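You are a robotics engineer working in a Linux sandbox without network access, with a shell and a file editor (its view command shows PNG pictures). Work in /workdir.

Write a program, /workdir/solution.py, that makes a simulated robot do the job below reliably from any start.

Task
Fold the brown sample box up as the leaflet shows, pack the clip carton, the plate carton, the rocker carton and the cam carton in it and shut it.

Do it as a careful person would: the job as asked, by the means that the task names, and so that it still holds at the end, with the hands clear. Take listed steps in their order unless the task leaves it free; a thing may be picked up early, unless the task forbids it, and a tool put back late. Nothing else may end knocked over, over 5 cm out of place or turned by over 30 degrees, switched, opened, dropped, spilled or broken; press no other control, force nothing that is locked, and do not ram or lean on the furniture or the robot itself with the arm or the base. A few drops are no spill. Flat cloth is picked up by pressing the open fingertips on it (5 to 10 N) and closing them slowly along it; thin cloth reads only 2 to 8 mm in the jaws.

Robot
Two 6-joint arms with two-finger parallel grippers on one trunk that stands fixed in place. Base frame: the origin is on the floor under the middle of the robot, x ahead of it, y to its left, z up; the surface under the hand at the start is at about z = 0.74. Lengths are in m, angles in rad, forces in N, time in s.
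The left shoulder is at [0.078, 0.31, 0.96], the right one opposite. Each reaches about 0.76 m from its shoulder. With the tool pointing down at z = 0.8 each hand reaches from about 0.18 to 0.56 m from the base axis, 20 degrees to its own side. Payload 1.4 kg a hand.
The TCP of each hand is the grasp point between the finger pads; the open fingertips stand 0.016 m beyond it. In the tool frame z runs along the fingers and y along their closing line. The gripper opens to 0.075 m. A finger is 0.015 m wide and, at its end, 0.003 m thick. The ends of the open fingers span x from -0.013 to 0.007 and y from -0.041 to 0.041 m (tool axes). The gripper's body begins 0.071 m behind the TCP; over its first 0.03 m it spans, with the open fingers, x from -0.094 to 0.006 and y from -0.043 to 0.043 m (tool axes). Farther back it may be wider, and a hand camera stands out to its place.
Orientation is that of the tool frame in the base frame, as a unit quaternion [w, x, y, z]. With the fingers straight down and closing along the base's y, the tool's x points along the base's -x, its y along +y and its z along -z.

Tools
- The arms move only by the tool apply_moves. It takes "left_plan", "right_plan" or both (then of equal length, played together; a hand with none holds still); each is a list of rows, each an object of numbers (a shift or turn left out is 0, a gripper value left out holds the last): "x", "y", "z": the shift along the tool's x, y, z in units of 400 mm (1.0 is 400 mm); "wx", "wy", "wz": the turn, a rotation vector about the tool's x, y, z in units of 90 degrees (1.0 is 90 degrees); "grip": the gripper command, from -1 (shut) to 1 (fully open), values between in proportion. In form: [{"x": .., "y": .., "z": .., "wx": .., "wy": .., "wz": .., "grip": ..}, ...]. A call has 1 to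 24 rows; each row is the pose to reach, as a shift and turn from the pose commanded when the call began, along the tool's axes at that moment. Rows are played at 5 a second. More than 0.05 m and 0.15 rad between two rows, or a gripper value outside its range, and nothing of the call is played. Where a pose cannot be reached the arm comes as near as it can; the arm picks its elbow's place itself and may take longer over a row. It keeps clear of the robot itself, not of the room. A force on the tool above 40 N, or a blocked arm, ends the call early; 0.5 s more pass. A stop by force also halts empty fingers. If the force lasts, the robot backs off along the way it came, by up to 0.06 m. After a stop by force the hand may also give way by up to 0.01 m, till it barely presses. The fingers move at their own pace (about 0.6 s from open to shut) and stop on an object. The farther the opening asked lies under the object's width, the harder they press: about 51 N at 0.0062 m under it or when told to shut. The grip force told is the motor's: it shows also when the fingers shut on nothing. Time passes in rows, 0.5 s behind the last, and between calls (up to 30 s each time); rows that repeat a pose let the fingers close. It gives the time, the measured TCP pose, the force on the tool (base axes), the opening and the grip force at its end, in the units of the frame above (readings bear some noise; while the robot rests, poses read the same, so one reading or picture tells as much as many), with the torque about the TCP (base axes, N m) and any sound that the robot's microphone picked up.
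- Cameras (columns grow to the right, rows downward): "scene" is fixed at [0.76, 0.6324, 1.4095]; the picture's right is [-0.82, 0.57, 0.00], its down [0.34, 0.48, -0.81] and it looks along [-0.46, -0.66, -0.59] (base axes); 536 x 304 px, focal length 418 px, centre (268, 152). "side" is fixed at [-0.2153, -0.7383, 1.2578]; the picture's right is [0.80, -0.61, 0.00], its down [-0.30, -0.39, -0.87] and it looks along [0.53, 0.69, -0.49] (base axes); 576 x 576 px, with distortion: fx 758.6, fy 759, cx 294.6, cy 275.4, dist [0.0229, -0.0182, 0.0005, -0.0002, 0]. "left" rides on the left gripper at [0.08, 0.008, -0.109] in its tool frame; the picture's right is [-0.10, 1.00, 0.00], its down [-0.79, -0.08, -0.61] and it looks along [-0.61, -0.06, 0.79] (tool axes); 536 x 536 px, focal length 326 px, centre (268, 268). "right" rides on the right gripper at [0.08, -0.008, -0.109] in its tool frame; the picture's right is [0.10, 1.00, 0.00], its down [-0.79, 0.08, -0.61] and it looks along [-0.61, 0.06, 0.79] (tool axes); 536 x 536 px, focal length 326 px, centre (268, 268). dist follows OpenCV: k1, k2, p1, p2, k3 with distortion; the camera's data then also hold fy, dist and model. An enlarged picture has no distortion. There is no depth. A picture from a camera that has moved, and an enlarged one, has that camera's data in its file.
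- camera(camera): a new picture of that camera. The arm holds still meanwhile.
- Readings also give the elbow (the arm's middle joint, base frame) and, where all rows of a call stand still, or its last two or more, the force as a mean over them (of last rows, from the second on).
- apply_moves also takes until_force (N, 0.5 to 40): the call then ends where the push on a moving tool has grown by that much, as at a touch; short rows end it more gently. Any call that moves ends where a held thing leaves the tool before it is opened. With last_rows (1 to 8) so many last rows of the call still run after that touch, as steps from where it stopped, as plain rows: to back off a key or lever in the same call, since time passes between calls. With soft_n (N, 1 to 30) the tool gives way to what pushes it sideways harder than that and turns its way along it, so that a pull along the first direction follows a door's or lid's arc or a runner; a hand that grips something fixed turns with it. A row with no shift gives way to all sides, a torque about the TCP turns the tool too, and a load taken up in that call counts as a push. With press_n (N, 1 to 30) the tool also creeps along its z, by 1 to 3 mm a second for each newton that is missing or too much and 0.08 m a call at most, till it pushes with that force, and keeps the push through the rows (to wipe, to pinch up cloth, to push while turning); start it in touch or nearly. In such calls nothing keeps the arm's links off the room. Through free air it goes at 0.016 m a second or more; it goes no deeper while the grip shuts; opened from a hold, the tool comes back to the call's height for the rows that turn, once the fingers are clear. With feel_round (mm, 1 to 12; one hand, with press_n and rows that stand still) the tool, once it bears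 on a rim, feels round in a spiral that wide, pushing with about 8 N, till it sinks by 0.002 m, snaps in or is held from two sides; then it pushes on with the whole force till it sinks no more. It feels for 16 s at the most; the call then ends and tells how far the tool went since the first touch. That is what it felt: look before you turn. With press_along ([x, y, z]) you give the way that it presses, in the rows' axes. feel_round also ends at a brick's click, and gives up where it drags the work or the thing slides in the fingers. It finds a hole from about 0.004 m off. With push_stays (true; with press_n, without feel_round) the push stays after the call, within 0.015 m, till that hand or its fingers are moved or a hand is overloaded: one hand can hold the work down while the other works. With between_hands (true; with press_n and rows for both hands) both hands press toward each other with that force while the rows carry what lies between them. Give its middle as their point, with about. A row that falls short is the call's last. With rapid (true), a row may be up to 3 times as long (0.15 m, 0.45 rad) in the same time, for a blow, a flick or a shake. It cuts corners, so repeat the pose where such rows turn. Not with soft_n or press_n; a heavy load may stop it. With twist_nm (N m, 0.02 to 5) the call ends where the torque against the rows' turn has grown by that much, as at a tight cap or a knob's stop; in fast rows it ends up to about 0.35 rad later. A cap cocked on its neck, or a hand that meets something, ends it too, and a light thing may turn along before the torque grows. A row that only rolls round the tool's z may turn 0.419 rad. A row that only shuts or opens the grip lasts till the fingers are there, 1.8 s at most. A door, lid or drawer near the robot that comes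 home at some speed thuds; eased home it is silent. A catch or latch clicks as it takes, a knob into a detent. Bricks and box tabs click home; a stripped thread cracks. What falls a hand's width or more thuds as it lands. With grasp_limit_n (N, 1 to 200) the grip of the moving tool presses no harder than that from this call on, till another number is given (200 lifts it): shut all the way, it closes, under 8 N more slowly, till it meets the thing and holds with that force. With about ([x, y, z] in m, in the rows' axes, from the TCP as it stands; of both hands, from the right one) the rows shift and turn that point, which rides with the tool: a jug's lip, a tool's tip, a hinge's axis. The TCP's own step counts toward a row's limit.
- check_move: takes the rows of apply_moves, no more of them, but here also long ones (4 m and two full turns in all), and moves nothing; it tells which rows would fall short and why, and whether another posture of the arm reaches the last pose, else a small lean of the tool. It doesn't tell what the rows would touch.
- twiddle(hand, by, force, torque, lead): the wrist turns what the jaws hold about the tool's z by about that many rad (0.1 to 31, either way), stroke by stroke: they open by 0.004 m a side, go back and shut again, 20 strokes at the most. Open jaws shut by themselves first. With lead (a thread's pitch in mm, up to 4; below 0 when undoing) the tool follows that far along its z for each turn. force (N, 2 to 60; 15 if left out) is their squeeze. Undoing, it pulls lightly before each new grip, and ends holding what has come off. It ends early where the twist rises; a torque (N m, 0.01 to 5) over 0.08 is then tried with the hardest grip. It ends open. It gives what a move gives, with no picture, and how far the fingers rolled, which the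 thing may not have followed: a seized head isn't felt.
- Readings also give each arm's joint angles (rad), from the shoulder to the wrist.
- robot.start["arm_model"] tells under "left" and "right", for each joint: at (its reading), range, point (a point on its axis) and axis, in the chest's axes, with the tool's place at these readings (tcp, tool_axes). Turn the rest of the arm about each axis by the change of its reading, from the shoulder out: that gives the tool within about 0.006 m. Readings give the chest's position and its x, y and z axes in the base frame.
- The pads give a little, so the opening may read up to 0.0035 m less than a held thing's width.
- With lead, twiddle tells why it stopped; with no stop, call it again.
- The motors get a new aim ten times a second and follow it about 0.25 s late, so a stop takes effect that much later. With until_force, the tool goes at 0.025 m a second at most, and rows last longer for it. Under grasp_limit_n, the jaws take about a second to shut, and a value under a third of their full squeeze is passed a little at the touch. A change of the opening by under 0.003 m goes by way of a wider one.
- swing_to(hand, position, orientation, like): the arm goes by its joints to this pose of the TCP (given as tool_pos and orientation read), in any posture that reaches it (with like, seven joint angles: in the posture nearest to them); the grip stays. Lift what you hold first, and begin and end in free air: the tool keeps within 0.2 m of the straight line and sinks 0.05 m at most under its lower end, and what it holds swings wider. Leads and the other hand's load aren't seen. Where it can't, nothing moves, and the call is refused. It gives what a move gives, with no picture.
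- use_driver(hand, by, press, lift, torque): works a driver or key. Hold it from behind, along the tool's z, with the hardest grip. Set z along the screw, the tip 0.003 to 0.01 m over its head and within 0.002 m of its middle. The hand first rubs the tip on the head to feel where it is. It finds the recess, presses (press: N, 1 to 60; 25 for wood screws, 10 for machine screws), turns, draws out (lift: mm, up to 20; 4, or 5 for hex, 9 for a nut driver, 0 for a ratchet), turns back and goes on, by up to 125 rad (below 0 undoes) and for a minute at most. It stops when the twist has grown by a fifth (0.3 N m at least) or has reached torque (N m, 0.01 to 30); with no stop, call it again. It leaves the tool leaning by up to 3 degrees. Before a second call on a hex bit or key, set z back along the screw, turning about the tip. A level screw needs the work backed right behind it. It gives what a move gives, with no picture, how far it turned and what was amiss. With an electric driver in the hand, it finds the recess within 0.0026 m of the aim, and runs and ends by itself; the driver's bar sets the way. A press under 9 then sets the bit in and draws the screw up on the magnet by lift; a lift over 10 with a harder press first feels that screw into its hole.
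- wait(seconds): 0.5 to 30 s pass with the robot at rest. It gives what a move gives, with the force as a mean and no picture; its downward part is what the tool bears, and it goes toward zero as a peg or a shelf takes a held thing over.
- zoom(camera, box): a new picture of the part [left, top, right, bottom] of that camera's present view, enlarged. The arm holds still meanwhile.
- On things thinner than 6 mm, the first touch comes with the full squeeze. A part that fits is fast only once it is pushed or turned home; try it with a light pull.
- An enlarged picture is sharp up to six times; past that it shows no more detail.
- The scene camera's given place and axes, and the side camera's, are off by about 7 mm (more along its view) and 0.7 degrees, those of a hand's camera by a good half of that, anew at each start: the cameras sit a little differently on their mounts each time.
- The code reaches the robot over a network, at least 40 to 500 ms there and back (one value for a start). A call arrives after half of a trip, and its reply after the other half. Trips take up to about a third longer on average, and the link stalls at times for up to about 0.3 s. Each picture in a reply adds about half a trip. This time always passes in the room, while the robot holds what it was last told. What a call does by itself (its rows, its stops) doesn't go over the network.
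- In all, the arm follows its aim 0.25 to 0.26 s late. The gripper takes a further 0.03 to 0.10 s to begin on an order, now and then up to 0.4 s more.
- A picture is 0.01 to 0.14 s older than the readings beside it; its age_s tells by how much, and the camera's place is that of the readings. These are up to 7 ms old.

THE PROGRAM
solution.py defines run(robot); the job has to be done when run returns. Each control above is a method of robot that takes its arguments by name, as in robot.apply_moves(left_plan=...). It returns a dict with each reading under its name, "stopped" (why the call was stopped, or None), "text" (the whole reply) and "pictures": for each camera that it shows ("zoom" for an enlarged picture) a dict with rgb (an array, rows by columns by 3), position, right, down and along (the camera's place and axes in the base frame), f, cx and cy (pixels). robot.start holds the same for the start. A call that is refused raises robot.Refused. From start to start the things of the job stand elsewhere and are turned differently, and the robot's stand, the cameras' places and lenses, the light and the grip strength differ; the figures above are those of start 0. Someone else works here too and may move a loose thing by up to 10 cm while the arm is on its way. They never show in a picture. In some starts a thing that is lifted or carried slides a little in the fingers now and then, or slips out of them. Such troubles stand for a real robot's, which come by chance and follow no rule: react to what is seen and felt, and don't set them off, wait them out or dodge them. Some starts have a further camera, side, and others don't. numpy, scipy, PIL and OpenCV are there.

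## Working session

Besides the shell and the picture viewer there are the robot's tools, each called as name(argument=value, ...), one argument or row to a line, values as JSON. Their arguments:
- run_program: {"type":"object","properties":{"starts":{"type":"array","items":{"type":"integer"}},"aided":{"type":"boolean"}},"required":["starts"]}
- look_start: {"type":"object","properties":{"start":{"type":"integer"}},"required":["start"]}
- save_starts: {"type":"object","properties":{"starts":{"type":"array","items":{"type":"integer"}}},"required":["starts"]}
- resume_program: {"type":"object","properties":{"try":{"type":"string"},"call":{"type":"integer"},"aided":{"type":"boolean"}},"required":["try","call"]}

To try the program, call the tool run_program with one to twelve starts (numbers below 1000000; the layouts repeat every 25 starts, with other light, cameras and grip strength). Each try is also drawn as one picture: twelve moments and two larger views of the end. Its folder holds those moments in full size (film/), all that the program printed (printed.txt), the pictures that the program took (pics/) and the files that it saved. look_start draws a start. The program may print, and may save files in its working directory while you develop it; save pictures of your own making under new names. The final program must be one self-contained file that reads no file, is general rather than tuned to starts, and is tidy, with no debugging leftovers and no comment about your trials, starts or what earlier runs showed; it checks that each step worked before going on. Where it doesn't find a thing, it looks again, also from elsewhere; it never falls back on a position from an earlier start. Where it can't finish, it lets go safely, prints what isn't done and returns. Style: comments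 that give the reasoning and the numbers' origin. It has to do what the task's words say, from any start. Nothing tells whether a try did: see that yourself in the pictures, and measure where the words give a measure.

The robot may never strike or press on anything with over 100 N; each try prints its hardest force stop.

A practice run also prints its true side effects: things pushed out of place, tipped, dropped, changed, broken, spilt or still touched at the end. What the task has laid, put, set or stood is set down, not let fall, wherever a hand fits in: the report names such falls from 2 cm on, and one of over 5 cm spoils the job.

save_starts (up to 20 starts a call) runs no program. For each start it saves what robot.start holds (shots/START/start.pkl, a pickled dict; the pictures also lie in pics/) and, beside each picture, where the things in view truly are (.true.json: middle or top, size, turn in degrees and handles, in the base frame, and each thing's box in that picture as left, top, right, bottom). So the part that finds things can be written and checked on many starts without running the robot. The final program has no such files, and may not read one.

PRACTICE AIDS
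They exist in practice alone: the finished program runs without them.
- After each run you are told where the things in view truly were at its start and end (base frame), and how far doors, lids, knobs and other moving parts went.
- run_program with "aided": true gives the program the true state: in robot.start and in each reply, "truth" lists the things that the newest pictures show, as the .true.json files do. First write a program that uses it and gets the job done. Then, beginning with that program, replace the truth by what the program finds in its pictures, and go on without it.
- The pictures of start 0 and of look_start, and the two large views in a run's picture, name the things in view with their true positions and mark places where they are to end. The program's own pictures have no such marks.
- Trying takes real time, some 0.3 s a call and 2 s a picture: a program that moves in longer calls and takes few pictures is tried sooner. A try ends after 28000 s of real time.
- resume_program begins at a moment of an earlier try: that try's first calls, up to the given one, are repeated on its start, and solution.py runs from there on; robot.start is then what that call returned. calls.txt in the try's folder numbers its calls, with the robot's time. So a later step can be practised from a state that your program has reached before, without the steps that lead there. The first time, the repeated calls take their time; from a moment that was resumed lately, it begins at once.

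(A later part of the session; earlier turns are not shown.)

```bash
cd /workdir; for d in $(ls -d runs/* | tail -3); do echo $d; cut -c1-200 $d/log.txt | head -50; done
```

```text
runs/087_start438
box 404,-183,1 {clip: 425,223,99, plate: 496,173,2, rocker: 577,121,-50, cam: 332,173,22}
#555 Roll front wall l13 cam -160 lean 51>127 x-49 | cam -137 lean 32>-60 x6 cam 90 lean 18>-33 x66 
    down: err -2,0,1 gap 4/3 sq 0 F 0,0,2 
  NOTE stopped in row 4 (Lhand): the force on the tool passed its limit at 40 N (the readings are from after the stop); the commanded pose is now the measured one
  SETBACK raise stopped in row 4 (Lhand): the force on the tool passed its limit at 40 N (the readings
    look 2: [0.0, 0.0] [0.4 0.5 0.1] [(8, (0.7)), (35, (4.8)), (6, (5.2))]
  => 405,-183,1 {wall top: 35} 
GAVE UP next
end 1170s real 29s calls 577
runs/088_start438
box 407,-181,1 {clip: 425,223,99, plate: 496,173,2, rocker: 577,121,-50, cam: 332,173,22}
#486 Roll front wall l12 cam -160 lean 51>127 x-49 | cam -137 lean 32>-60 x6 cam 90 lean 18>-33 x66 
    down: err 1,0,2 gap 4/3 sq 0 F -1,1,2 
    raise: err 3,-5,9 gap 73/75 sq 0 F -2,5,0 
      ra w81 t27 i8 along 32 off 6 tips 73,84 131,41 F 5,0 sq0 H17 
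    over: err 3,4,3 gap 51/50 sq 1 F -2,3,5 
      ov w94 t53 i14 along 26 off 3 tips 44,62 86,33 F 3,5 sq1 H17 
    tuck: err 3,5,13 gap 51/50 sq 1 F -3,5,11 {Rfront ear: 113, Rside: 82, inner wall: 22, Lside: 82, Lfront ear: 114, front wall: 93, wall top: 59} 
    close: err 2,1,20 gap 37/37 sq 2 F -1,2,13 {Rside: 85, inner wall: 28, Lside: 85, wall top: 62} 
    tuck: err 5,5,5 gap 50/50 sq 2 F -2,1,8 {wall top: 66} 
    close: err 3,1,16 gap 39/37 sq 3 F -2,3,12 {Rside: 88, Lside: 88, wall top: 68} 
    tuck: err 5,10,-2 gap 50/50 sq 2 F -1,-1,8 {Rfront ear: 98, Rside: 91, Lside: 92, Lfront ear: 102, front wall: 84, wall top: 82} 
    close: err 6,4,4 gap 43/37 sq 6 F -2,3,9 {inner wall: 44, Lfront ear: 100, wall top: 74} 
  NOTE stopped in row 6 (Lhand): the held thing Lthe tool; the commanded pose is now the measured one
    push: err -1,10,-15 gap 23/27 sq 2 F 1,-2,3 
    shut: err -2,4,-2 gap 13/12 sq 56 F -5,10,8 {back wall: 3, Rfront ear: 90, Rside: 88, inner wall: 111, Lside: 88, Lfront ear: 90, front wall: 91, wall top: 69} 
    held: err -4,-1,-12 gap 9/10 sq 22 F 3,-6,0 
    held: err -5,-1,-12 gap 9/10 sq 12 F 0,-1,1 
  NOTE heard: click, click
    eased: err -5,5,-6 gap 16/15 sq 0 F 0,1,0 
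    open: err -6,3,-5 gap 75/75 sq 0 F 2,-3,-2 
    leave: err -2,1,-4 gap 75/75 sq 0 F 1,-2,-1 
    look 2: [0.0, 0.0] [0.4 0.5 0.1] [(91, (0.6)), (90, (0.0)), (90, (0.0))]
  => 399,-185,1 {front wall: 91, wall top: 90, inner wall: 90, Lside: 91, Lfront ear: 90, Rside: 89, Rfront ear: 90} 
GAVE UP next
end 1090s real 100s calls 535
runs/089_start448
box 349,-156,15 {clip: 330,-186,14, plate: 365,-126,12, rocker: 308,-135,16, cam: 399,-179,9}
#1032 Nudge cam r44 cam 90 lean 0>-180 x76 | to 385,-182,9
    down: err 2,0,3 gap 28/27 sq 0 F 0,0,0 
    push: err -2,1,-4 gap 30/30 sq 0 F 1,-1,-2 
    push: err -2,0,-3 gap 30/30 sq 0 F 0,0,-2 
    leave: err -3,1,-3 gap 30/30 sq 0 F 0,0,-1 
    look 2: [0.0, 0.0] [0.7 0.5 0.1] []
  => 385,-185,15 {} TRUE {Lback ear: 80}
#1063 Shut lid r16 cam 167 lean 44>-120 x-14 | cam 155 lean 55>65 x81 cam 141 lean 54>60 x76 
    down: err 0,-3,3 gap 75/75 sq 0 F 0,-1,2 
    raise: err 1,4,0 gap 75/75 sq 0 F -1,-2,2 
    wings: err 0,4,0 gap 75/75 sq 0 F 1,-1,1 {wall top: 87, Lside: 89, inner wall: 92, Llid wing: 91, lid: 59} 
        b 90 T 150 f 52 edge 81,105 end 47,119 tips 21,103 96,105 tilt -1
    lower: err -1,0,-1 gap 75/75 sq 0 F 3,1,2 
    catch: err -2,1,-2 gap 51/46 sq 1 F -2,-3,1 {lid flap: 65, lid: 65} 
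        b 90 T 155 f 65 edge 81,83 end 53,106 tips 24,93 75,87 tilt 7
    curl: err -2,-5,0 gap 48/47 sq 1 F 0,2,1 {lid flap: 96, lid: 70} 
        b 84 T 154 f 96 edge 60,74 end 48,108 tips 8,91 55,82 tilt 11
    tuck: err -3,-6,-2 gap 47/47 sq 2 F 0,0,0 {lid flap: 105, lid: 83} 
        b 86 T 169 f 105 edge 58,37 end 61,73 tips 15,64 57,45 tilt 25
    enter: err -6,-8,-5 gap 68/68 sq 0 F 4,2,1 {lid flap: 91, lid: 87} 
        b 88 T 175 f 91 edge 67,22 end 64,59 tips 12,54 79,61 tilt -6
    home: err -8,-5,-4 gap 56/56 sq 0 F -1,-2,2 {lid flap: 87, lid: 93} box -3,5,-1
        b 88 T 180 f 87 edge 66,10 end 65,46 tips 18,45 74,46 tilt -2
    leave: err 0,1,-2 gap 75/75 sq 0 F -1,1,-1 {Lback ear: 90} box -3,5,-1
        b 88 T 180 f 87 edge 66,9 end 65,46 tips -51,206 25,206 tilt -1
    look 2: [0.0, 0.0] [1.3 0.9 0.1] [(92, (2.1)), (91, (0.7)), (45, (0.0))]
    look 3: [0.0, 0.0, 0.0] [0.9 0.8 0.1] [(91, (1.9)), (91, (0.6)), (45, (0.0))]
  => 345,-153,14 {back wall: 91, lid: 91, lid flap: 90, Lback ear: 90, Llid wing: 90, Rside: 93, Rback ear: 90} 
end 1608s real 114s calls 1118
```

```bash
cd /workdir && ls src exp old && wc -l src/*.py && cat mk.sh && cat exp/y.py | head -60
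```

```text
exp:
aid.py
aid11.py
arm0.py
cal11.py
dev.py
drag.py
e1.py
e10.py
e11.py
e12.py
e13.py
e14.py
e2.py
e3.py
e4.py
e5.py
e6.py
e7.py
e8.py
e9.py
fit0.py
lib1.py
p1.py
s1.py
state.py
w.py
x.py
y.py
z.py

old:
00_head.py
10_kin.py
src_v1
src_v10
src_v11
src_v12
src_v13
src_v2
src_v3
src_v4
src_v5
src_v6
src_v7
src_v8
src_v9

src:
00_head.py
10_kin.py
20_box.py
30_rig.py
40_plan.py
50_steps.py
60_sight.py
62_track.py
65_scene.py
70_job.py
   123 src/00_head.py
   112 src/10_kin.py
   131 src/20_box.py
   209 src/30_rig.py
   207 src/40_plan.py
   652 src/50_steps.py
   371 src/60_sight.py
   153 src/62_track.py
   244 src/65_scene.py
   498 src/70_job.py
  2700 total
#!/bin/bash
cat "$@" > /workdir/solution.py && python3 -m py_compile /workdir/solution.py

_attempt3=Job.attempt
def attempt3(self,step,plan):
    if 'wing' in step.name or step.name=='box' and is_locked(step.folds) and not self.scene.packed or COUNT.get(('Shut','lid'),0)>=1 or COUNT.get(("Roll","front wall"),0)>=1: raise Enough('next')
    _attempt3(self,step,plan)
Job.attempt=attempt3
Job.finish=lambda self: None
Job.MOST_SETBACKS=1
_init3=Job.__init__
def init3(self,robot):
    _init3(self,robot); self.slack['inner wall']=9
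Job.__init__=init3
```

```bash
cd /workdir && cat src/50_steps.py | head -520
```

```text
# ---------------------------------------------------------------- the folding steps

def stays(bent):
    """Where a crease comes to rest after it was bent so far: it gives back 24 degrees and a good quarter of the rest."""
    return max(0.0, 0.73 * (bent - 24))


def jaw_axes(out, sense, tilt, lean):
    """Tool axes for jaws that close across a crease. out leads from the inner finger to the outer one; tilt
    raises the outer finger; lean turns the hand about the closing line, toward its camera."""
    y, z = sense * (out * cos(tilt) + Z * sin(tilt)), out * sin(tilt) - Z * cos(tilt)
    return np.array([np.cross(y, z), y, z]).T @ rot(-Y * lean * DEG)


class Step:
    """A piece of work on the box: its folds before, those that change, the ways to do it and the help it needs."""

    moves = np.eye(4)[None]  # where the step takes its keys along to, in the box frame
    keeps_off = BEHIND_FINGERS  # the balls that must not meet the box
    final = True  # whether it is to take its panel all the way
    sprung = {}  # where the card springs back to if it doesn't catch

    def __init__(self, name, folds, result, choice, helps=()):
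        self.name, self.folds, self.result, self.choice, self.helps = name, dict(folds), result, choice, helps

    def ways(self, *styles):
        return Choice([self.way(*style)._replace(style=style) for style in itertools.product(*styles)])


class Pinch(Step):
    """Bend a panel at the blank's rim with one hand.

    The inner fingertip pins the blank behind the crease while the outer one presses on the panel's edge.
    Tilting the hand about the inner tip then lifts the edge by friction. From a panel that already stands
    high enough, shutting the jaws goes on to fold it over. A flat panel takes three pinches.
    """

    PRESS = 22  # N; with less the inner tip slides

    def __init__(self, folds, name):
        panel, angle, crease = PANELS[name], max(0, folds[name]), PANELS[name].crease
        if name == "inner wall":
            angle, crease = angle + folds["wall top"], PANELS["wall top"].crease
        self.out, self.length, self.angle = panel.out, panel.edge - crease, angle
        self.middle = panel.out * crease + (-205 * Y if "wing" in name else 0)
        self.rise = self.length * sin(angle)
        self.inset = min(31 if angle < 10 else 52, FULL_GAP - 5 - self.length * cos(angle))
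        self.tilt = 30 if angle > 10 or self.length > 40 else 27
        # From a lower start the edge meets the rubber pad too squarely to slide along it.
        self.folding = angle > 29 and name != "inner wall"
        self.bent = self.tilt + self.span(self.tilt)[0]
        self.final = name == "inner wall" or self.folding and (self.inset >= 42 or "flap" in name)
        if self.folding:
            # A short inset leaves the fingertip no lever. At 135 degrees a side's ears run into the blank.
            # The flap has to stay springy, since only its push on the inner wall keeps the lid shut.
            self.bent = 105 if "flap" in name else 125 if self.inset < 42 else 152 if "side" in name else 178
        ways = self.ways((1, -1), (0, 8, 16))
        result = {name: min(stays(135) if "side" in name else 90, stays(self.bent))}
        super().__init__(name, folds, {"wall top": 16} if name == "inner wall" else result, ways)

    def span(self, tilt):
        """The angle between panel and closing line, and the opening, while the edge sticks to the finger."""
        steep = math.asin(min(0.9, (self.rise + self.inset * sin(tilt)) / self.length)) / DEG
        steep = max(steep, self.angle)
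        return steep, self.length * cos(steep) + self.inset * cos(tilt)

    def way(self, sense, lean):
        def at(tilt, gap, press=0, grip=None, pull=0, share=0, height=CARD):
            tip = np.array([7 if lean else 0, -sense * gap / 2, TIP])
            return key(jaw_axes(self.out, sense, tilt, lean), tip, self.middle - self.inset * self.out + height * Z,
                       gap, grip, -press * Z - pull * self.out, tip + share * sense * gap * Y)

        # At a flat panel the outer tip goes down onto the table, a card's thickness lower, and bears some of the press.
        low, share = (-2.3, 0.12) if self.angle < 10 else (0, 0)
        first, last = self.span(0)[1], self.span(self.tilt)[1]
        # The jaws squeeze by being told to shut farther. A steep panel would give way to that, and the inner tip be wrenched along.
        farther = 20 if self.angle < 55 else 4
        phases = {
            "above": [at(low, FULL_GAP, height=70)],
            "near": [at(low, FULL_GAP, height=max(15, self.rise + 10))],
            "press": [at(low, FULL_GAP), at(low, FULL_GAP, 6, share=share), at(low, FULL_GAP, self.PRESS, share=share)],
            "grip": [at(low, gap, self.PRESS, share=share) for gap in np.arange(70, first, -5)]
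            + [at(low, first, self.PRESS, first - farther / 2, 3, share)] * 3,
            "lift": [at(tilt, self.span(tilt)[1], self.PRESS, self.span(tilt)[1] - farther, 5 - 5 * tilt / self.tilt)
                     for tilt in np.linspace(low + 5, self.tilt, 6)],
        }
        if self.folding:
            # Once the panel lies flat on the outer finger, that finger's tip goes round the crease with it.
            def beyond(angle, pull):
                radius = self.inset * sin(self.tilt)
                ahead, up = self.inset + radius * cos(angle), radius * sin(angle)
                gap = math.hypot(ahead, up)
                return at(math.atan2(up, ahead) / DEG, gap, self.PRESS, gap - 2, pull, -0.3 * cos(angle))

            shutting = np.linspace(last - 15, self.inset * cos(self.tilt), 4)
            fold = [at(self.tilt, gap, self.PRESS, gap - 3, 5) for gap in shutting]
            fold += [beyond(angle, 6 * sin(angle)) for angle in np.linspace(90 + self.tilt, self.bent, 5)]
            phases["fold"] = fold + fold[-1:] * 7 + [at(self.tilt, gap, self.PRESS) for gap in (last - 10, last, last + 5)]
        phases["open"] = [at(self.tilt, FULL_GAP, self.PRESS / 2)]
        phases["leave"] = [at(self.tilt, FULL_GAP, height=15), at(10, FULL_GAP, height=75)]
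        return Way(phases, lean * 4e-4)

    def run(self, hands):
        hands.go("near")
        hands.go("press", 5)
        # A flat edge needs a hard squeeze to stick to the finger; later on that would only shift the blank.
        hands.go("grip", 40, grasp_limit_n=18 if self.angle < 10 else 9)
        hands.go("lift", 40)
        if self.folding:
            hands.go("fold", 40, grasp_limit_n=20)
        hands.go("open", 6)
        hands.go("leave")


@functools.lru_cache
def holds(ear):
    """Ways to grip an ear's side at its other end and to press it on the table."""
    away, across, ways = -PANELS[ear].out, PANELS[PANELS[ear].parent].out, []
    for sense, lean in itertools.product((1, -1), (-15, 0, 15, 28, 40)):
        R = rot(np.cross(Z, across) * Ear.SIDE_LEAN * DEG) @ facing(bearing(sense * away), lean, bearing(away))
        fingers = (finger_points(R, 3, 22) - (0, 0, TIP)) @ R.T
        place = (64 - (fingers @ away).max()) * away + (HALF_BASE + 2.5) * across + 25 * Z
        wide, shut = (key(R, (0, 0, TIP), place, *jaws) for jaws in ((40,), (3, 0, -8 * Z)))
        ways.append(Way({"above": [raised(wide, 60)], "down": [shut]}, abs(lean) * 1e-4))
    return Choice(ways)


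class Ear(Step):
    """Sweep an ear round with the shut fingers. The other hand holds the side, which is limp and would only tip."""

    SIDE_LEAN = 6  # degrees outward, which keeps the ear's lower edge off the blank
    HEIGHT = 18  # of the fingertips

    def __init__(self, folds, name):
        panel = PANELS[name]
        self.along, self.across = panel.out, PANELS[panel.parent].out
        self.corner = (HALF_BASE + 3) * self.across + panel.crease * self.along
        self.radius, self.first = panel.edge - panel.crease - 18, min(folds[name], 80) - 22
        # A back ear has to rest quite square, or the back wall jams under it; for that it is laid flat on its side.
        # A front ear that rests beyond square would be in the inner wall's way.
        self.last = 172 if "back" in name else 150
        ways = self.ways(range(0, 360, 45), [(0, 0), *itertools.product((20, 35), range(0, 360, 45))])
        result = {name: 92 if "back" in name else 85, panel.parent: folds[panel.parent]}
        super().__init__(name, folds, result, ways, [Help(holds(name), None, [folds], BEHIND_FINGERS)])

    def ray(self, angle):
        return self.along * cos(angle) - self.across * sin(angle)

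    def way(self, camera_side, leaning):
        R = facing(camera_side, *leaning)
        tip, points = lowest_corner(R, 4), finger_points(R, 4, WALL + 3 - self.HEIGHT)

        def at(angle, push=0):
            ahead = self.ray(angle + 90)
            touch = foremost(points, ahead @ R)
            place = self.corner + self.radius * self.ray(angle) - CARD / 2 * ahead + (self.HEIGHT + (touch - tip) @ R[2]) * Z
            return key(R, touch, place, 4, force=push * ahead)

        sweep = [at(angle, 1.5) for angle in np.linspace(self.first + 22, self.last, 11)]
        # Fingers that pass close to the ear's crease catch on the side's end.
        clear = min(np.hypot(*(apply(k.T, points * MM) / MM - self.corner).T[:2]).min() for k in sweep[2:8])
        return Way({
            "above": [raised(at(self.first), 60)],
            "down": [at(self.first)],
            "sweep": sweep + [at(self.last, 2.5)] * 4,
            "leave": [at(140), at(115), raised(at(100), 60)],
        }, leaning[0] * 2e-4 + abs(heading(camera_side) @ self.across) * 0.003 + max(0, 22 - clear) * 1e-3)

    def run(self, hands):
        hands.go("down", 15)
        hands.go("sweep", 6)
        hands.go("leave", 15)


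class Roll(Step):
    """Raise the front wall, roll the inner wall over the ears and press it home, while the other hand pins the base.

    The shut fingers get under the inner wall's lifted edge and take it up. Then the jaws open, the
    inner tip pushing the inner wall down while the outer one backs the front wall, and shut on both.
    """

    REACH = 36  # mm from the inner wall's crease to the fingertip; with less, the wall top would bend instead
    sprung = {"front wall": 50, "wall top": 38, "inner wall": 68}

    def __init__(self, folds):
        self.wall, self.bent = folds["front wall"], folds["wall top"] + folds["inner wall"]
        self.fresh = self.wall < 30 or self.bent < 80  # else it has been rolled before, and did not lock
        # N outward: a front wall that is pushed past square wedges the sides and the ears under the inner wall.
        self.pull = 1.5 if self.fresh else -3
        ways = self.ways((1, -1), (5, 15, 28), (48, 20, -35))
        result = {name: 90 for name in PANELS if "front" in name or "side" in name or name in self.sprung}
        styles = itertools.product((-130, -110, -90, -70, -50, 50, 70, 90, 110, 130), range(-45, 46, 15), (-62, 62))
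        seats = [self.seating(*style) for style in styles]
        shapes = [folds] + [{**FLAT, "front wall": 92, "wall top": top} for top in (30, 60, 90)]
        helps = [Help(pins(((0, -30, CARD), (0, -15, CARD)), 18), None, shapes), Help(Choice(seats), ["held"], [FLAT])]
        super().__init__("front wall", {**folds, **dict.fromkeys(self.sprung, 0)}, result, ways, helps)

    @staticmethod
    def seating(camera_side, lean, x):
        """A way to press on the wall's top. The fingertips' long side lies across it, so that they can't miss it,
        and dips by 10 degrees toward the inner wall, so that this takes the force."""
        R = facing(camera_side, lean, 0)
        dip = 10 * DEG - math.atan(R[2, 0] / R[1, 0])
        return pressing(rot(X * dip) @ R, (0, 0, TIP), (x, HALF_BASE - 5, WALL + 4), 30, abs(lean) * 2e-4 + abs(dip) * 0.01)

    def way(self, sense, lean, aside):
        def at(ahead, height, tilt, gap=3, force=(0, 0), grip=None):
            return key(jaw_axes(Y, sense, tilt, lean), (7, -sense * gap / 2, TIP), (-sense * aside, HALF_BASE + ahead, height),
                       gap, grip, (0, *force))

        def beneath(wall, bent, reach):
            """Place and tilt of the fingertip whose back bears the inner wall; wall and wall top measure 52 mm.

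            It starts out tilted by 44 degrees, since steeper fingers lock on the table when they are pushed along it.
            """
            ahead, height, _ = 52 * heading(wall) + reach * heading(wall + bent) + 3 * heading(wall + bent - 90)
            return ahead, max(height + CARD / 2, 6), np.interp(wall, (25, 55), (-44, -35))

        def rising(wall, bent, reach, gap, push=2.5):
            """The inner wall gives by 18 degrees under the push; the fingertip trails, so it aims well inside the edge."""
            ahead, height, tilt = beneath(wall, max(bent, self.bent + min(18, wall - self.wall)) * (reach > 0), reach)
            return at(ahead, height, tilt, gap, push * unit((-height, ahead)))

        def rolled(angle, press, short=0):
            """The inner tip on the inner wall, which points so far below the level; the outer tip stays put."""
            ahead, height = -4 - self.REACH * cos(angle) - 4 * sin(angle), 54 - (self.REACH + 4) * sin(angle)
            gap = math.hypot(2 - ahead, height - 20)
            return at(ahead, height, math.atan2(20 - height, max(2 - ahead, 25)) / DEG, gap, (self.pull * cos(angle), -press), gap - short)

        if self.fresh:
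            if self.bent < 30:
                # The jaws open wide early, so that the outer tip comes at the front wall from outside and not from above.
                start = beneath(self.wall - 12, self.bent, 32)
                raising = [rising(wall, 0, 24, np.interp(wall, (25, 65), (3, FULL_GAP))) for wall in np.linspace(self.wall, 82, 10)]
                over = [rising(87, 58, 33, FULL_GAP, 3), rising(87, 76, 37, 64, 3)]
            else:
                # An inner wall that is bent so far would only fold over, so the fingers take up the front wall itself.
                start = beneath(self.wall - 20, 0, 8)
                raising = [rising(wall, 0, np.interp(wall, (12, 40), (8, -10)), 3, 3.5) for wall in np.linspace(self.wall, 88, 10)]
                over = [at(3, 54, -35, 3, (-3.5, 0)), at(-26, 78, -44, 42, (-3, 0))]
            down = at(max(beneath(self.wall, self.bent, WALL)[0] + 14, start[0]), *start[1:])
            raising, over = [at(*start), *raising], [*over, at(-36, 58, -35, 50, (0, -4))]
        else:
            # The inner wall is now too limp to lift by, so the outer tip stands the wall up.
            down, raising = at(-20, 64, -35, FULL_GAP), [at(-45, 70, -35, FULL_GAP, (-2.5, 0)), at(-59, 77, -35, FULL_GAP, (-5, 0))]
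            over = [at(-34, 66, -40, 48, (-5, 0))] * 6 + [at(-29, 50, -35, 39, (-4, -2))] * 2
        return Way({
            "above": [raised(down, 65)],
            "down": [down],
            "raise": raising,
            "over": over,
            "tuck": [at(-35, 54, -30, 50, (self.pull, -4)), *[at(-38, 42, -30, 50, (self.pull, -5))] * 2],
            "close": [rolled(30, 6), rolled(40, 7)],
            "push": [rolled(50, 8, 3), rolled(60, 8, 4), rolled(60, 8, 4)],
            "shut": [rolled(75, 8, 6), rolled(90, 8, 10), rolled(90, 8, 12), rolled(90, 8, 12)],
            "held": [at(-8.5, 22, 3, 10, (0, -4), 0)] * 2,
            "eased": [at(-13.5, 22, 3, 15)] * 5,
            "open": [at(-40, 22, 0, FULL_GAP)],
            "leave": [at(-40, 50, 0, FULL_GAP), at(-20, 100, 0, FULL_GAP)],
        }, abs(lean - 15) * 2e-4)

    def run(self, hands):
        hands.go("down", grasp_limit_n=25)
        hands.go("raise", 10)
        hands.go("over", 8)
        hands.expect_at("over", 18)
        for _ in range(3 * self.fresh):
            hands.go("tuck", 5)
            hands.expect_at("tuck", 23)
            hands.go("close", 4, grasp_limit_n=10)
            if hands.miss("close")[2] < 13:
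                break
            self.pull += 1
            hands.revise()
        for _ in range(3):
            hands.go("push", 4, grasp_limit_n=25)
            hands.go("shut", 4, grasp_limit_n=200)
            if hands.miss("shut")[2] < 12:
                break
        for aside in (0, -3, 3, 0):
            if not hands.clicked:
                self.seat(hands, aside)
        hands.dismiss("open", "leave")
        hands.go("open", 6, grasp_limit_n=25)
        hands.go("leave")

    def seat(self, hands, aside):
        """The tabs only click into their slots under some 35 N from above, and while the jaws squeeze lightly."""
        hands.let_up()
        for squeeze in (25, 9):
            hands.go("held", 4, grasp_limit_n=squeeze)
        hands.expect_gap(6, 22)
        hands.frame = hands.frame @ pose(p=(hands.miss("held")[1] + aside) * MM * Y)  # the jaws tell where the wall is
        hands.press(1)
        for force in (12, 18):
            if not hands.clicked:
                hands.bear_down(hands.side, force)
        hands.go("eased", 5)
        if not hands.clicked:
            hands.bear_down(hands.helper, 36)


def lid_point(back, lid, along, inward=0.0):
    """Where a point lies (y, z in mm) that is so far along the lid from its crease and so far off its inner face."""
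    total = back + lid
    return np.array([-HALF_BASE - WALL * cos(back) - along * cos(total) + inward * sin(total),
                     CARD / 2 + WALL * sin(back) + along * sin(total) + inward * cos(total)])


class LiftLid(Step):
    """Lift the lid by a wing, held so lightly that it swivels between the pads, so that it stays off the table."""

    UP = 68

    def __init__(self, folds):
        self.back = folds["back wall"]
        ways = self.ways((1, -1), (90, -90), (18, 30))
        shapes = [{**folds, "back wall": up} for up in (0, 10, 20, 30, self.UP + 5)]
        helps = [Help(pins(((-30, 15, CARD), (30, 15, CARD)), 18), None, shapes)]
        super().__init__("back wall", folds, {"back wall": 20}, ways, helps)

    def way(self, wing, camera_side, lean):
        def at(angle, gap, pull=0):
            R = facing(camera_side, lean * angle / self.UP, 90)
            return key(R, (0, 0, 8), (wing * 72.3, *lid_point(angle, 0, 95, 22)), gap, gap if gap > 3 else 0,
                       pull * (Z * cos(angle) + Y * sin(angle)))

        return Way({
            "above": [raised(at(self.back, 45), 60)],
            "down": [at(self.back, 45)],
            "grip": [at(self.back, 3)] * 3,
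            "lift": [at(angle, 3, 2) for angle in np.linspace(self.back + 5, self.UP, 9)] + [at(self.UP, 3, 2)] * 10,
            "lower": [at(angle, 3) for angle in np.linspace(self.UP - 8, 25, 4)],
            "open": [at(25, 45)],
            "leave": [raised(at(25, 45), 55)],
        }, lean * 2e-4)

    def run(self, hands):
        hands.go("down")
        hands.go("grip", 6, grasp_limit_n=10)
        hands.go("lift")
        hands.go("lower")
        hands.go("open", 10)
        hands.go("leave")


class Shut(Step):
    """Stand the back wall up and lay the lid over, its wings inside the sides and its flap inside the inner wall.

    The flap stands out too far to go in by itself. So while the rear fingertip takes the lid down, the front one
    pushes the flap back, and no farther than need be: only its spring against the inner wall keeps the lid shut.
    """

    sprung = {"back wall": 52, "lid": 54, "lid flap": 45}
    HALF_SHUT = {"back wall": 90, "lid": 54}

    def __init__(self, folds):
        self.back, self.lid, self.flap = folds["back wall"], folds["lid"], folds["lid flap"]
        self.along, self.push = 109, 3.0  # mm from the lid's crease to the rear fingertip, and N on the flap
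        # From the flap's crease to the front fingertip, which slides up a flat flap; the rest goes in ahead of it.
        self.reach = 22 + 0.6 * np.clip(56 - self.flap, 0, 15)
        # The light box would slide and tip, so the other hand holds it down: first by a side's top edge, with
        # the fingertips' long side across it so that they can't miss it, and then by an end of the front wall.
        styles = itertools.product((-25, 0, 25), (0, 180), (25, 34, 43, 55), (-HALF_BASE, HALF_BASE), (35, 50))
        rim = [pressing(facing(turn + flip, lean, turn + 90), lowest_corner(facing(flip, lean, 90), 4), (x, y, WALL + 1.5), 13, y * 1e-4)
               for turn, flip, lean, x, y in styles]
        ends = []
        for end, camera_side, lean, aside in itertools.product((-1, 1), range(0, 360, 15), (20, 32, 42, 54), (0, 30, 60, 90)):
            R = facing(camera_side, lean, 90 - end * aside)
            toward_flap = ((lowest_corner(R, 4) - finger_points(R, 4, 15)) @ R[0] * end).max()
            ends.append(pressing(R, lowest_corner(R, 4), (end * 67, HALF_BASE - 3, WALL + 3), 20, toward_flap * 1e-3 + abs(R[2, 0]) * 0.01))
        shapes = [{**folds, **self.HALF_SHUT}]
        helps = [Help(Choice(rim), ("above", "down", "raise", "wings"), shapes, BEHIND_FINGERS),
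                 Help(Choice(ends), ("lower", "catch", "curl", "tuck", "enter"), shapes, BEHIND_FINGERS)]
        result = {"lid": 90, "back wall": 90, "lid flap": 85}
        super().__init__("lid", {**folds, **result}, result, self.ways((1, -1), (5, 20, 30), (-40, -20)), helps)

    def way(self, sense, lean, under):
        def cage(back, lid, push, depth=25, off=2, gap=60):
            """The lid's end with its flap loosely between the jaws, its edge on the rear finger's pad."""
            total = back + lid
            R = jaw_axes(-Y, sense, np.clip(total - 105, under, 0), lean)
            return key(R, (0, sense * (gap / 2 - off), TIP - depth), (0, *lid_point(back, lid, LID)), gap,
                       force=push * (Y * sin(total) + Z * cos(total)))

        def on_top(lid, press, pull=0, tilt=0, gap=FULL_GAP, along=self.along):
            """The rear fingertip on the lid. Under a pull the back wall leans until the wings meet the ears."""
            leaning = 6 * (pull > 0)
            return key(jaw_axes(-Y, sense, tilt, lean), (7, sense * gap / 2, TIP), (0, *lid_point(90 - leaning, lid + leaning, along, -2)),
                       gap, force=-press * Z - pull * Y)

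        def roof(lid, flap, press=1.8, pull=0, along=self.along):
            """The front fingertip on the flap, too."""
            ahead = LID - along + self.reach * cos(flap) + 2 * sin(flap)
            inward = 2 + self.reach * sin(flap) - 2 * cos(flap)
            return on_top(lid, press, pull, math.atan2(inward, ahead) / DEG + lid - 90, math.hypot(ahead, inward), along)

        def behind(back, push, off=0):
            """The shut fingers on the lid, close to its crease."""
            return key(jaw_axes(-Y, sense, -45, lean), (7, 0, TIP), (0, *lid_point(back, self.lid, 12, -4 - off)), 4,
                       force=push * (Y * sin(back + 25) + Z * cos(back + 25)))

        # The wings only get past the back ears while the back wall is pushed quite upright.
        if self.lid < 25:
            above = raised(cage(self.back, self.lid, 0, -45, 15, FULL_GAP), 25)
            down = [cage(self.back, self.lid, 0, depth, 15, FULL_GAP) for depth in (-25, 25)]
            raising = [cage(angle, self.lid, 1.3) for angle in np.linspace(self.back, 90, 9)]
            raising += [cage(90, 10, 1.8), cage(90, 18, 1.8, gap=66), on_top(24, 1, -1.8, along=114)]
            wings = [on_top(lid, 2.4 * sin(lid), -0.8 - 1.4 * cos(lid)) for lid in (30, 38, 46, 54, 60)]
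        else:
            # A lid that has sprung open again is bent already. Pushed at its end, it would come down too early.
            above, down = raised(behind(self.back, 0, 35), 45), [behind(self.back, 0, 12)]
            raising = [behind(angle, push) for angle, push in np.linspace((self.back, 1), (90, 3.5), 6)]
            wings = [on_top(60, press, -0.9 * press, -40, gap, along)
                     for press, gap, along in np.linspace((3.5, 4, 25), (2, FULL_GAP, 109), 6)]
        slid = self.along - 8  # the rear tip slides back as the flap gives
        return Way({
            "above": [above],
            "down": down,
            "raise": raising,
            "wings": wings,
            "lower": [on_top(66, 2, -0.5, -15)],
            "catch": [roof(66, flap) for flap in np.linspace(self.flap - 15, 72, 4)],
            "curl": [roof(66, 94, 2.5, self.push, slid)] * 3,
            "tuck": [roof(lid, 94, 3.3, self.push, slid) for lid in (70, 75, 80, 80, 80)],
            "enter": [roof(81, 86, 3.5, 0.5, slid), on_top(83, 3.5, 0.1, 5, 59, slid), on_top(84, 3.5, 0.1, -8, 68, slid)],
            # The front tip lands on the wall's top, which keeps the lid from being pushed in too deep.
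            "home": [on_top(90, 5, 0, -2, 56, slid)] * 5,
            "leave": [on_top(90, 0, 0, -2, 56, slid), raised(on_top(90, 0, along=70), 90), raised(on_top(90, 0, along=30), 160)],
        }, lean * 2e-4 + (under + 40) * 3e-4)

    def run(self, hands):
        hands.expect_at("down", 22, helping=True)
        hands.go("down", 15)
        hands.go("raise", 15)
        hands.go("wings", 6, grasp_limit_n=15)
        hands.expect_at("wings", 18)
        self.along += hands.miss("wings") @ (0, sin(60), cos(60))
        hands.revise()
        hands.go("lower", 6)
        hands.mover.scene.folds.update(self.HALF_SHUT)
        hands.press(1)
        hands.expect_at("down", 28, helping=True)
        hands.go("catch", 6)
        self.insist(hands, "curl", lambda ahead, high: ahead > 3)
        self.insist(hands, "tuck", lambda ahead, high: ahead > -4 and high > 5)
        hands.go("enter", 6)
        hands.dismiss("home", "leave")
        hands.go("home", 6)
        hands.go("leave")

    def insist(self, hands, phase, is_short):
        """Push ever harder on the flap for as long as the hand stops short."""
        for _ in range(5):
            hands.go(phase, 6)
            if not is_short(*hands.miss(phase)[1:]):
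                break
            self.push += 1
            hands.revise()


# ---------------------------------------------------------------- moving things

class Carry(Step):
    """Take a carton from one pose to another, both in the box frame."""

    def __init__(self, folds, name, source, target):
        self.source, self.target = source, target
        super().__init__(name, folds, {}, self.ways((0, 90, 180, 270), (0, 180), (-45, -15, 0, 15, 30, 45)))

    def way(self, turn, flip, lean):
        width = CARTON[0 if turn % 180 else 1]

        def at(carton, yaw, gap, grip=None, press=0):
            return key(carton[:3, :3] @ facing(yaw, lean), (0, 0, TIP - 6), apply(carton, 11 * MM * Z) / MM, gap, grip, -press * Z)

        take, put = at(self.source, turn, width, 0), at(self.target, turn + flip, width, 0)
        wide, loose = at(self.source, turn, width + (12 if lies_inside(self.source) else 20)), at(self.target, turn + flip, width + 7)
        return Way({
            "above": [raised(wide, 70)],
            "down": [wide],
            "grip": [take] * 3,
            "lift": [raised(take, 75)],
            "over": [raised(put, 75)],
            "near": [raised(put, 30)],
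            "lower": [raised(put, 8), at(self.target, turn + flip, width, 0, 2)],
            "open": [loose],
            "leave": [raised(loose, 70)],
        }, abs(lean) * 2e-4 + (0.015 if turn % 180 else 0))

    def run(self, hands):
        self.source = hands.carton
        hands.revise()
        hands.go("above")
        hands.go("down", 15)
        hands.expect_at("down", 11)
        hands.go("grip", 6, grasp_limit_n=25)
        hands.go("lift", 15)
        hands.expect_gap(CARTON[1] - 5)
        try:
            hands.swing("over")
            self.set_down(hands)
        except Setback:
            if hands.rig.arms[hands.side].holds_carton:
                hands.frame = hands.mover.scene.box
                hands.swing("lift")
                hands.go("grip", 8)
            raise
        hands.go("open")
        hands.go("leave", 15)

    def set_down(self, hands):
        hands.expect_gap(CARTON[1] - 5)
        if lies_inside(self.target):
            view, held = hands.eyes.picture(hands.side), inv(hands.plan.way.phases["grip"][0].T) @ self.source
            hands.frame = pose(p=-slip_of(view, self.name, held)) @ hands.eyes.box_from(view)
        try:
            hands.go("near", 12)
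            hands.expect_gap(CARTON[1] - 5)
            hands.make_up_for("near")
```

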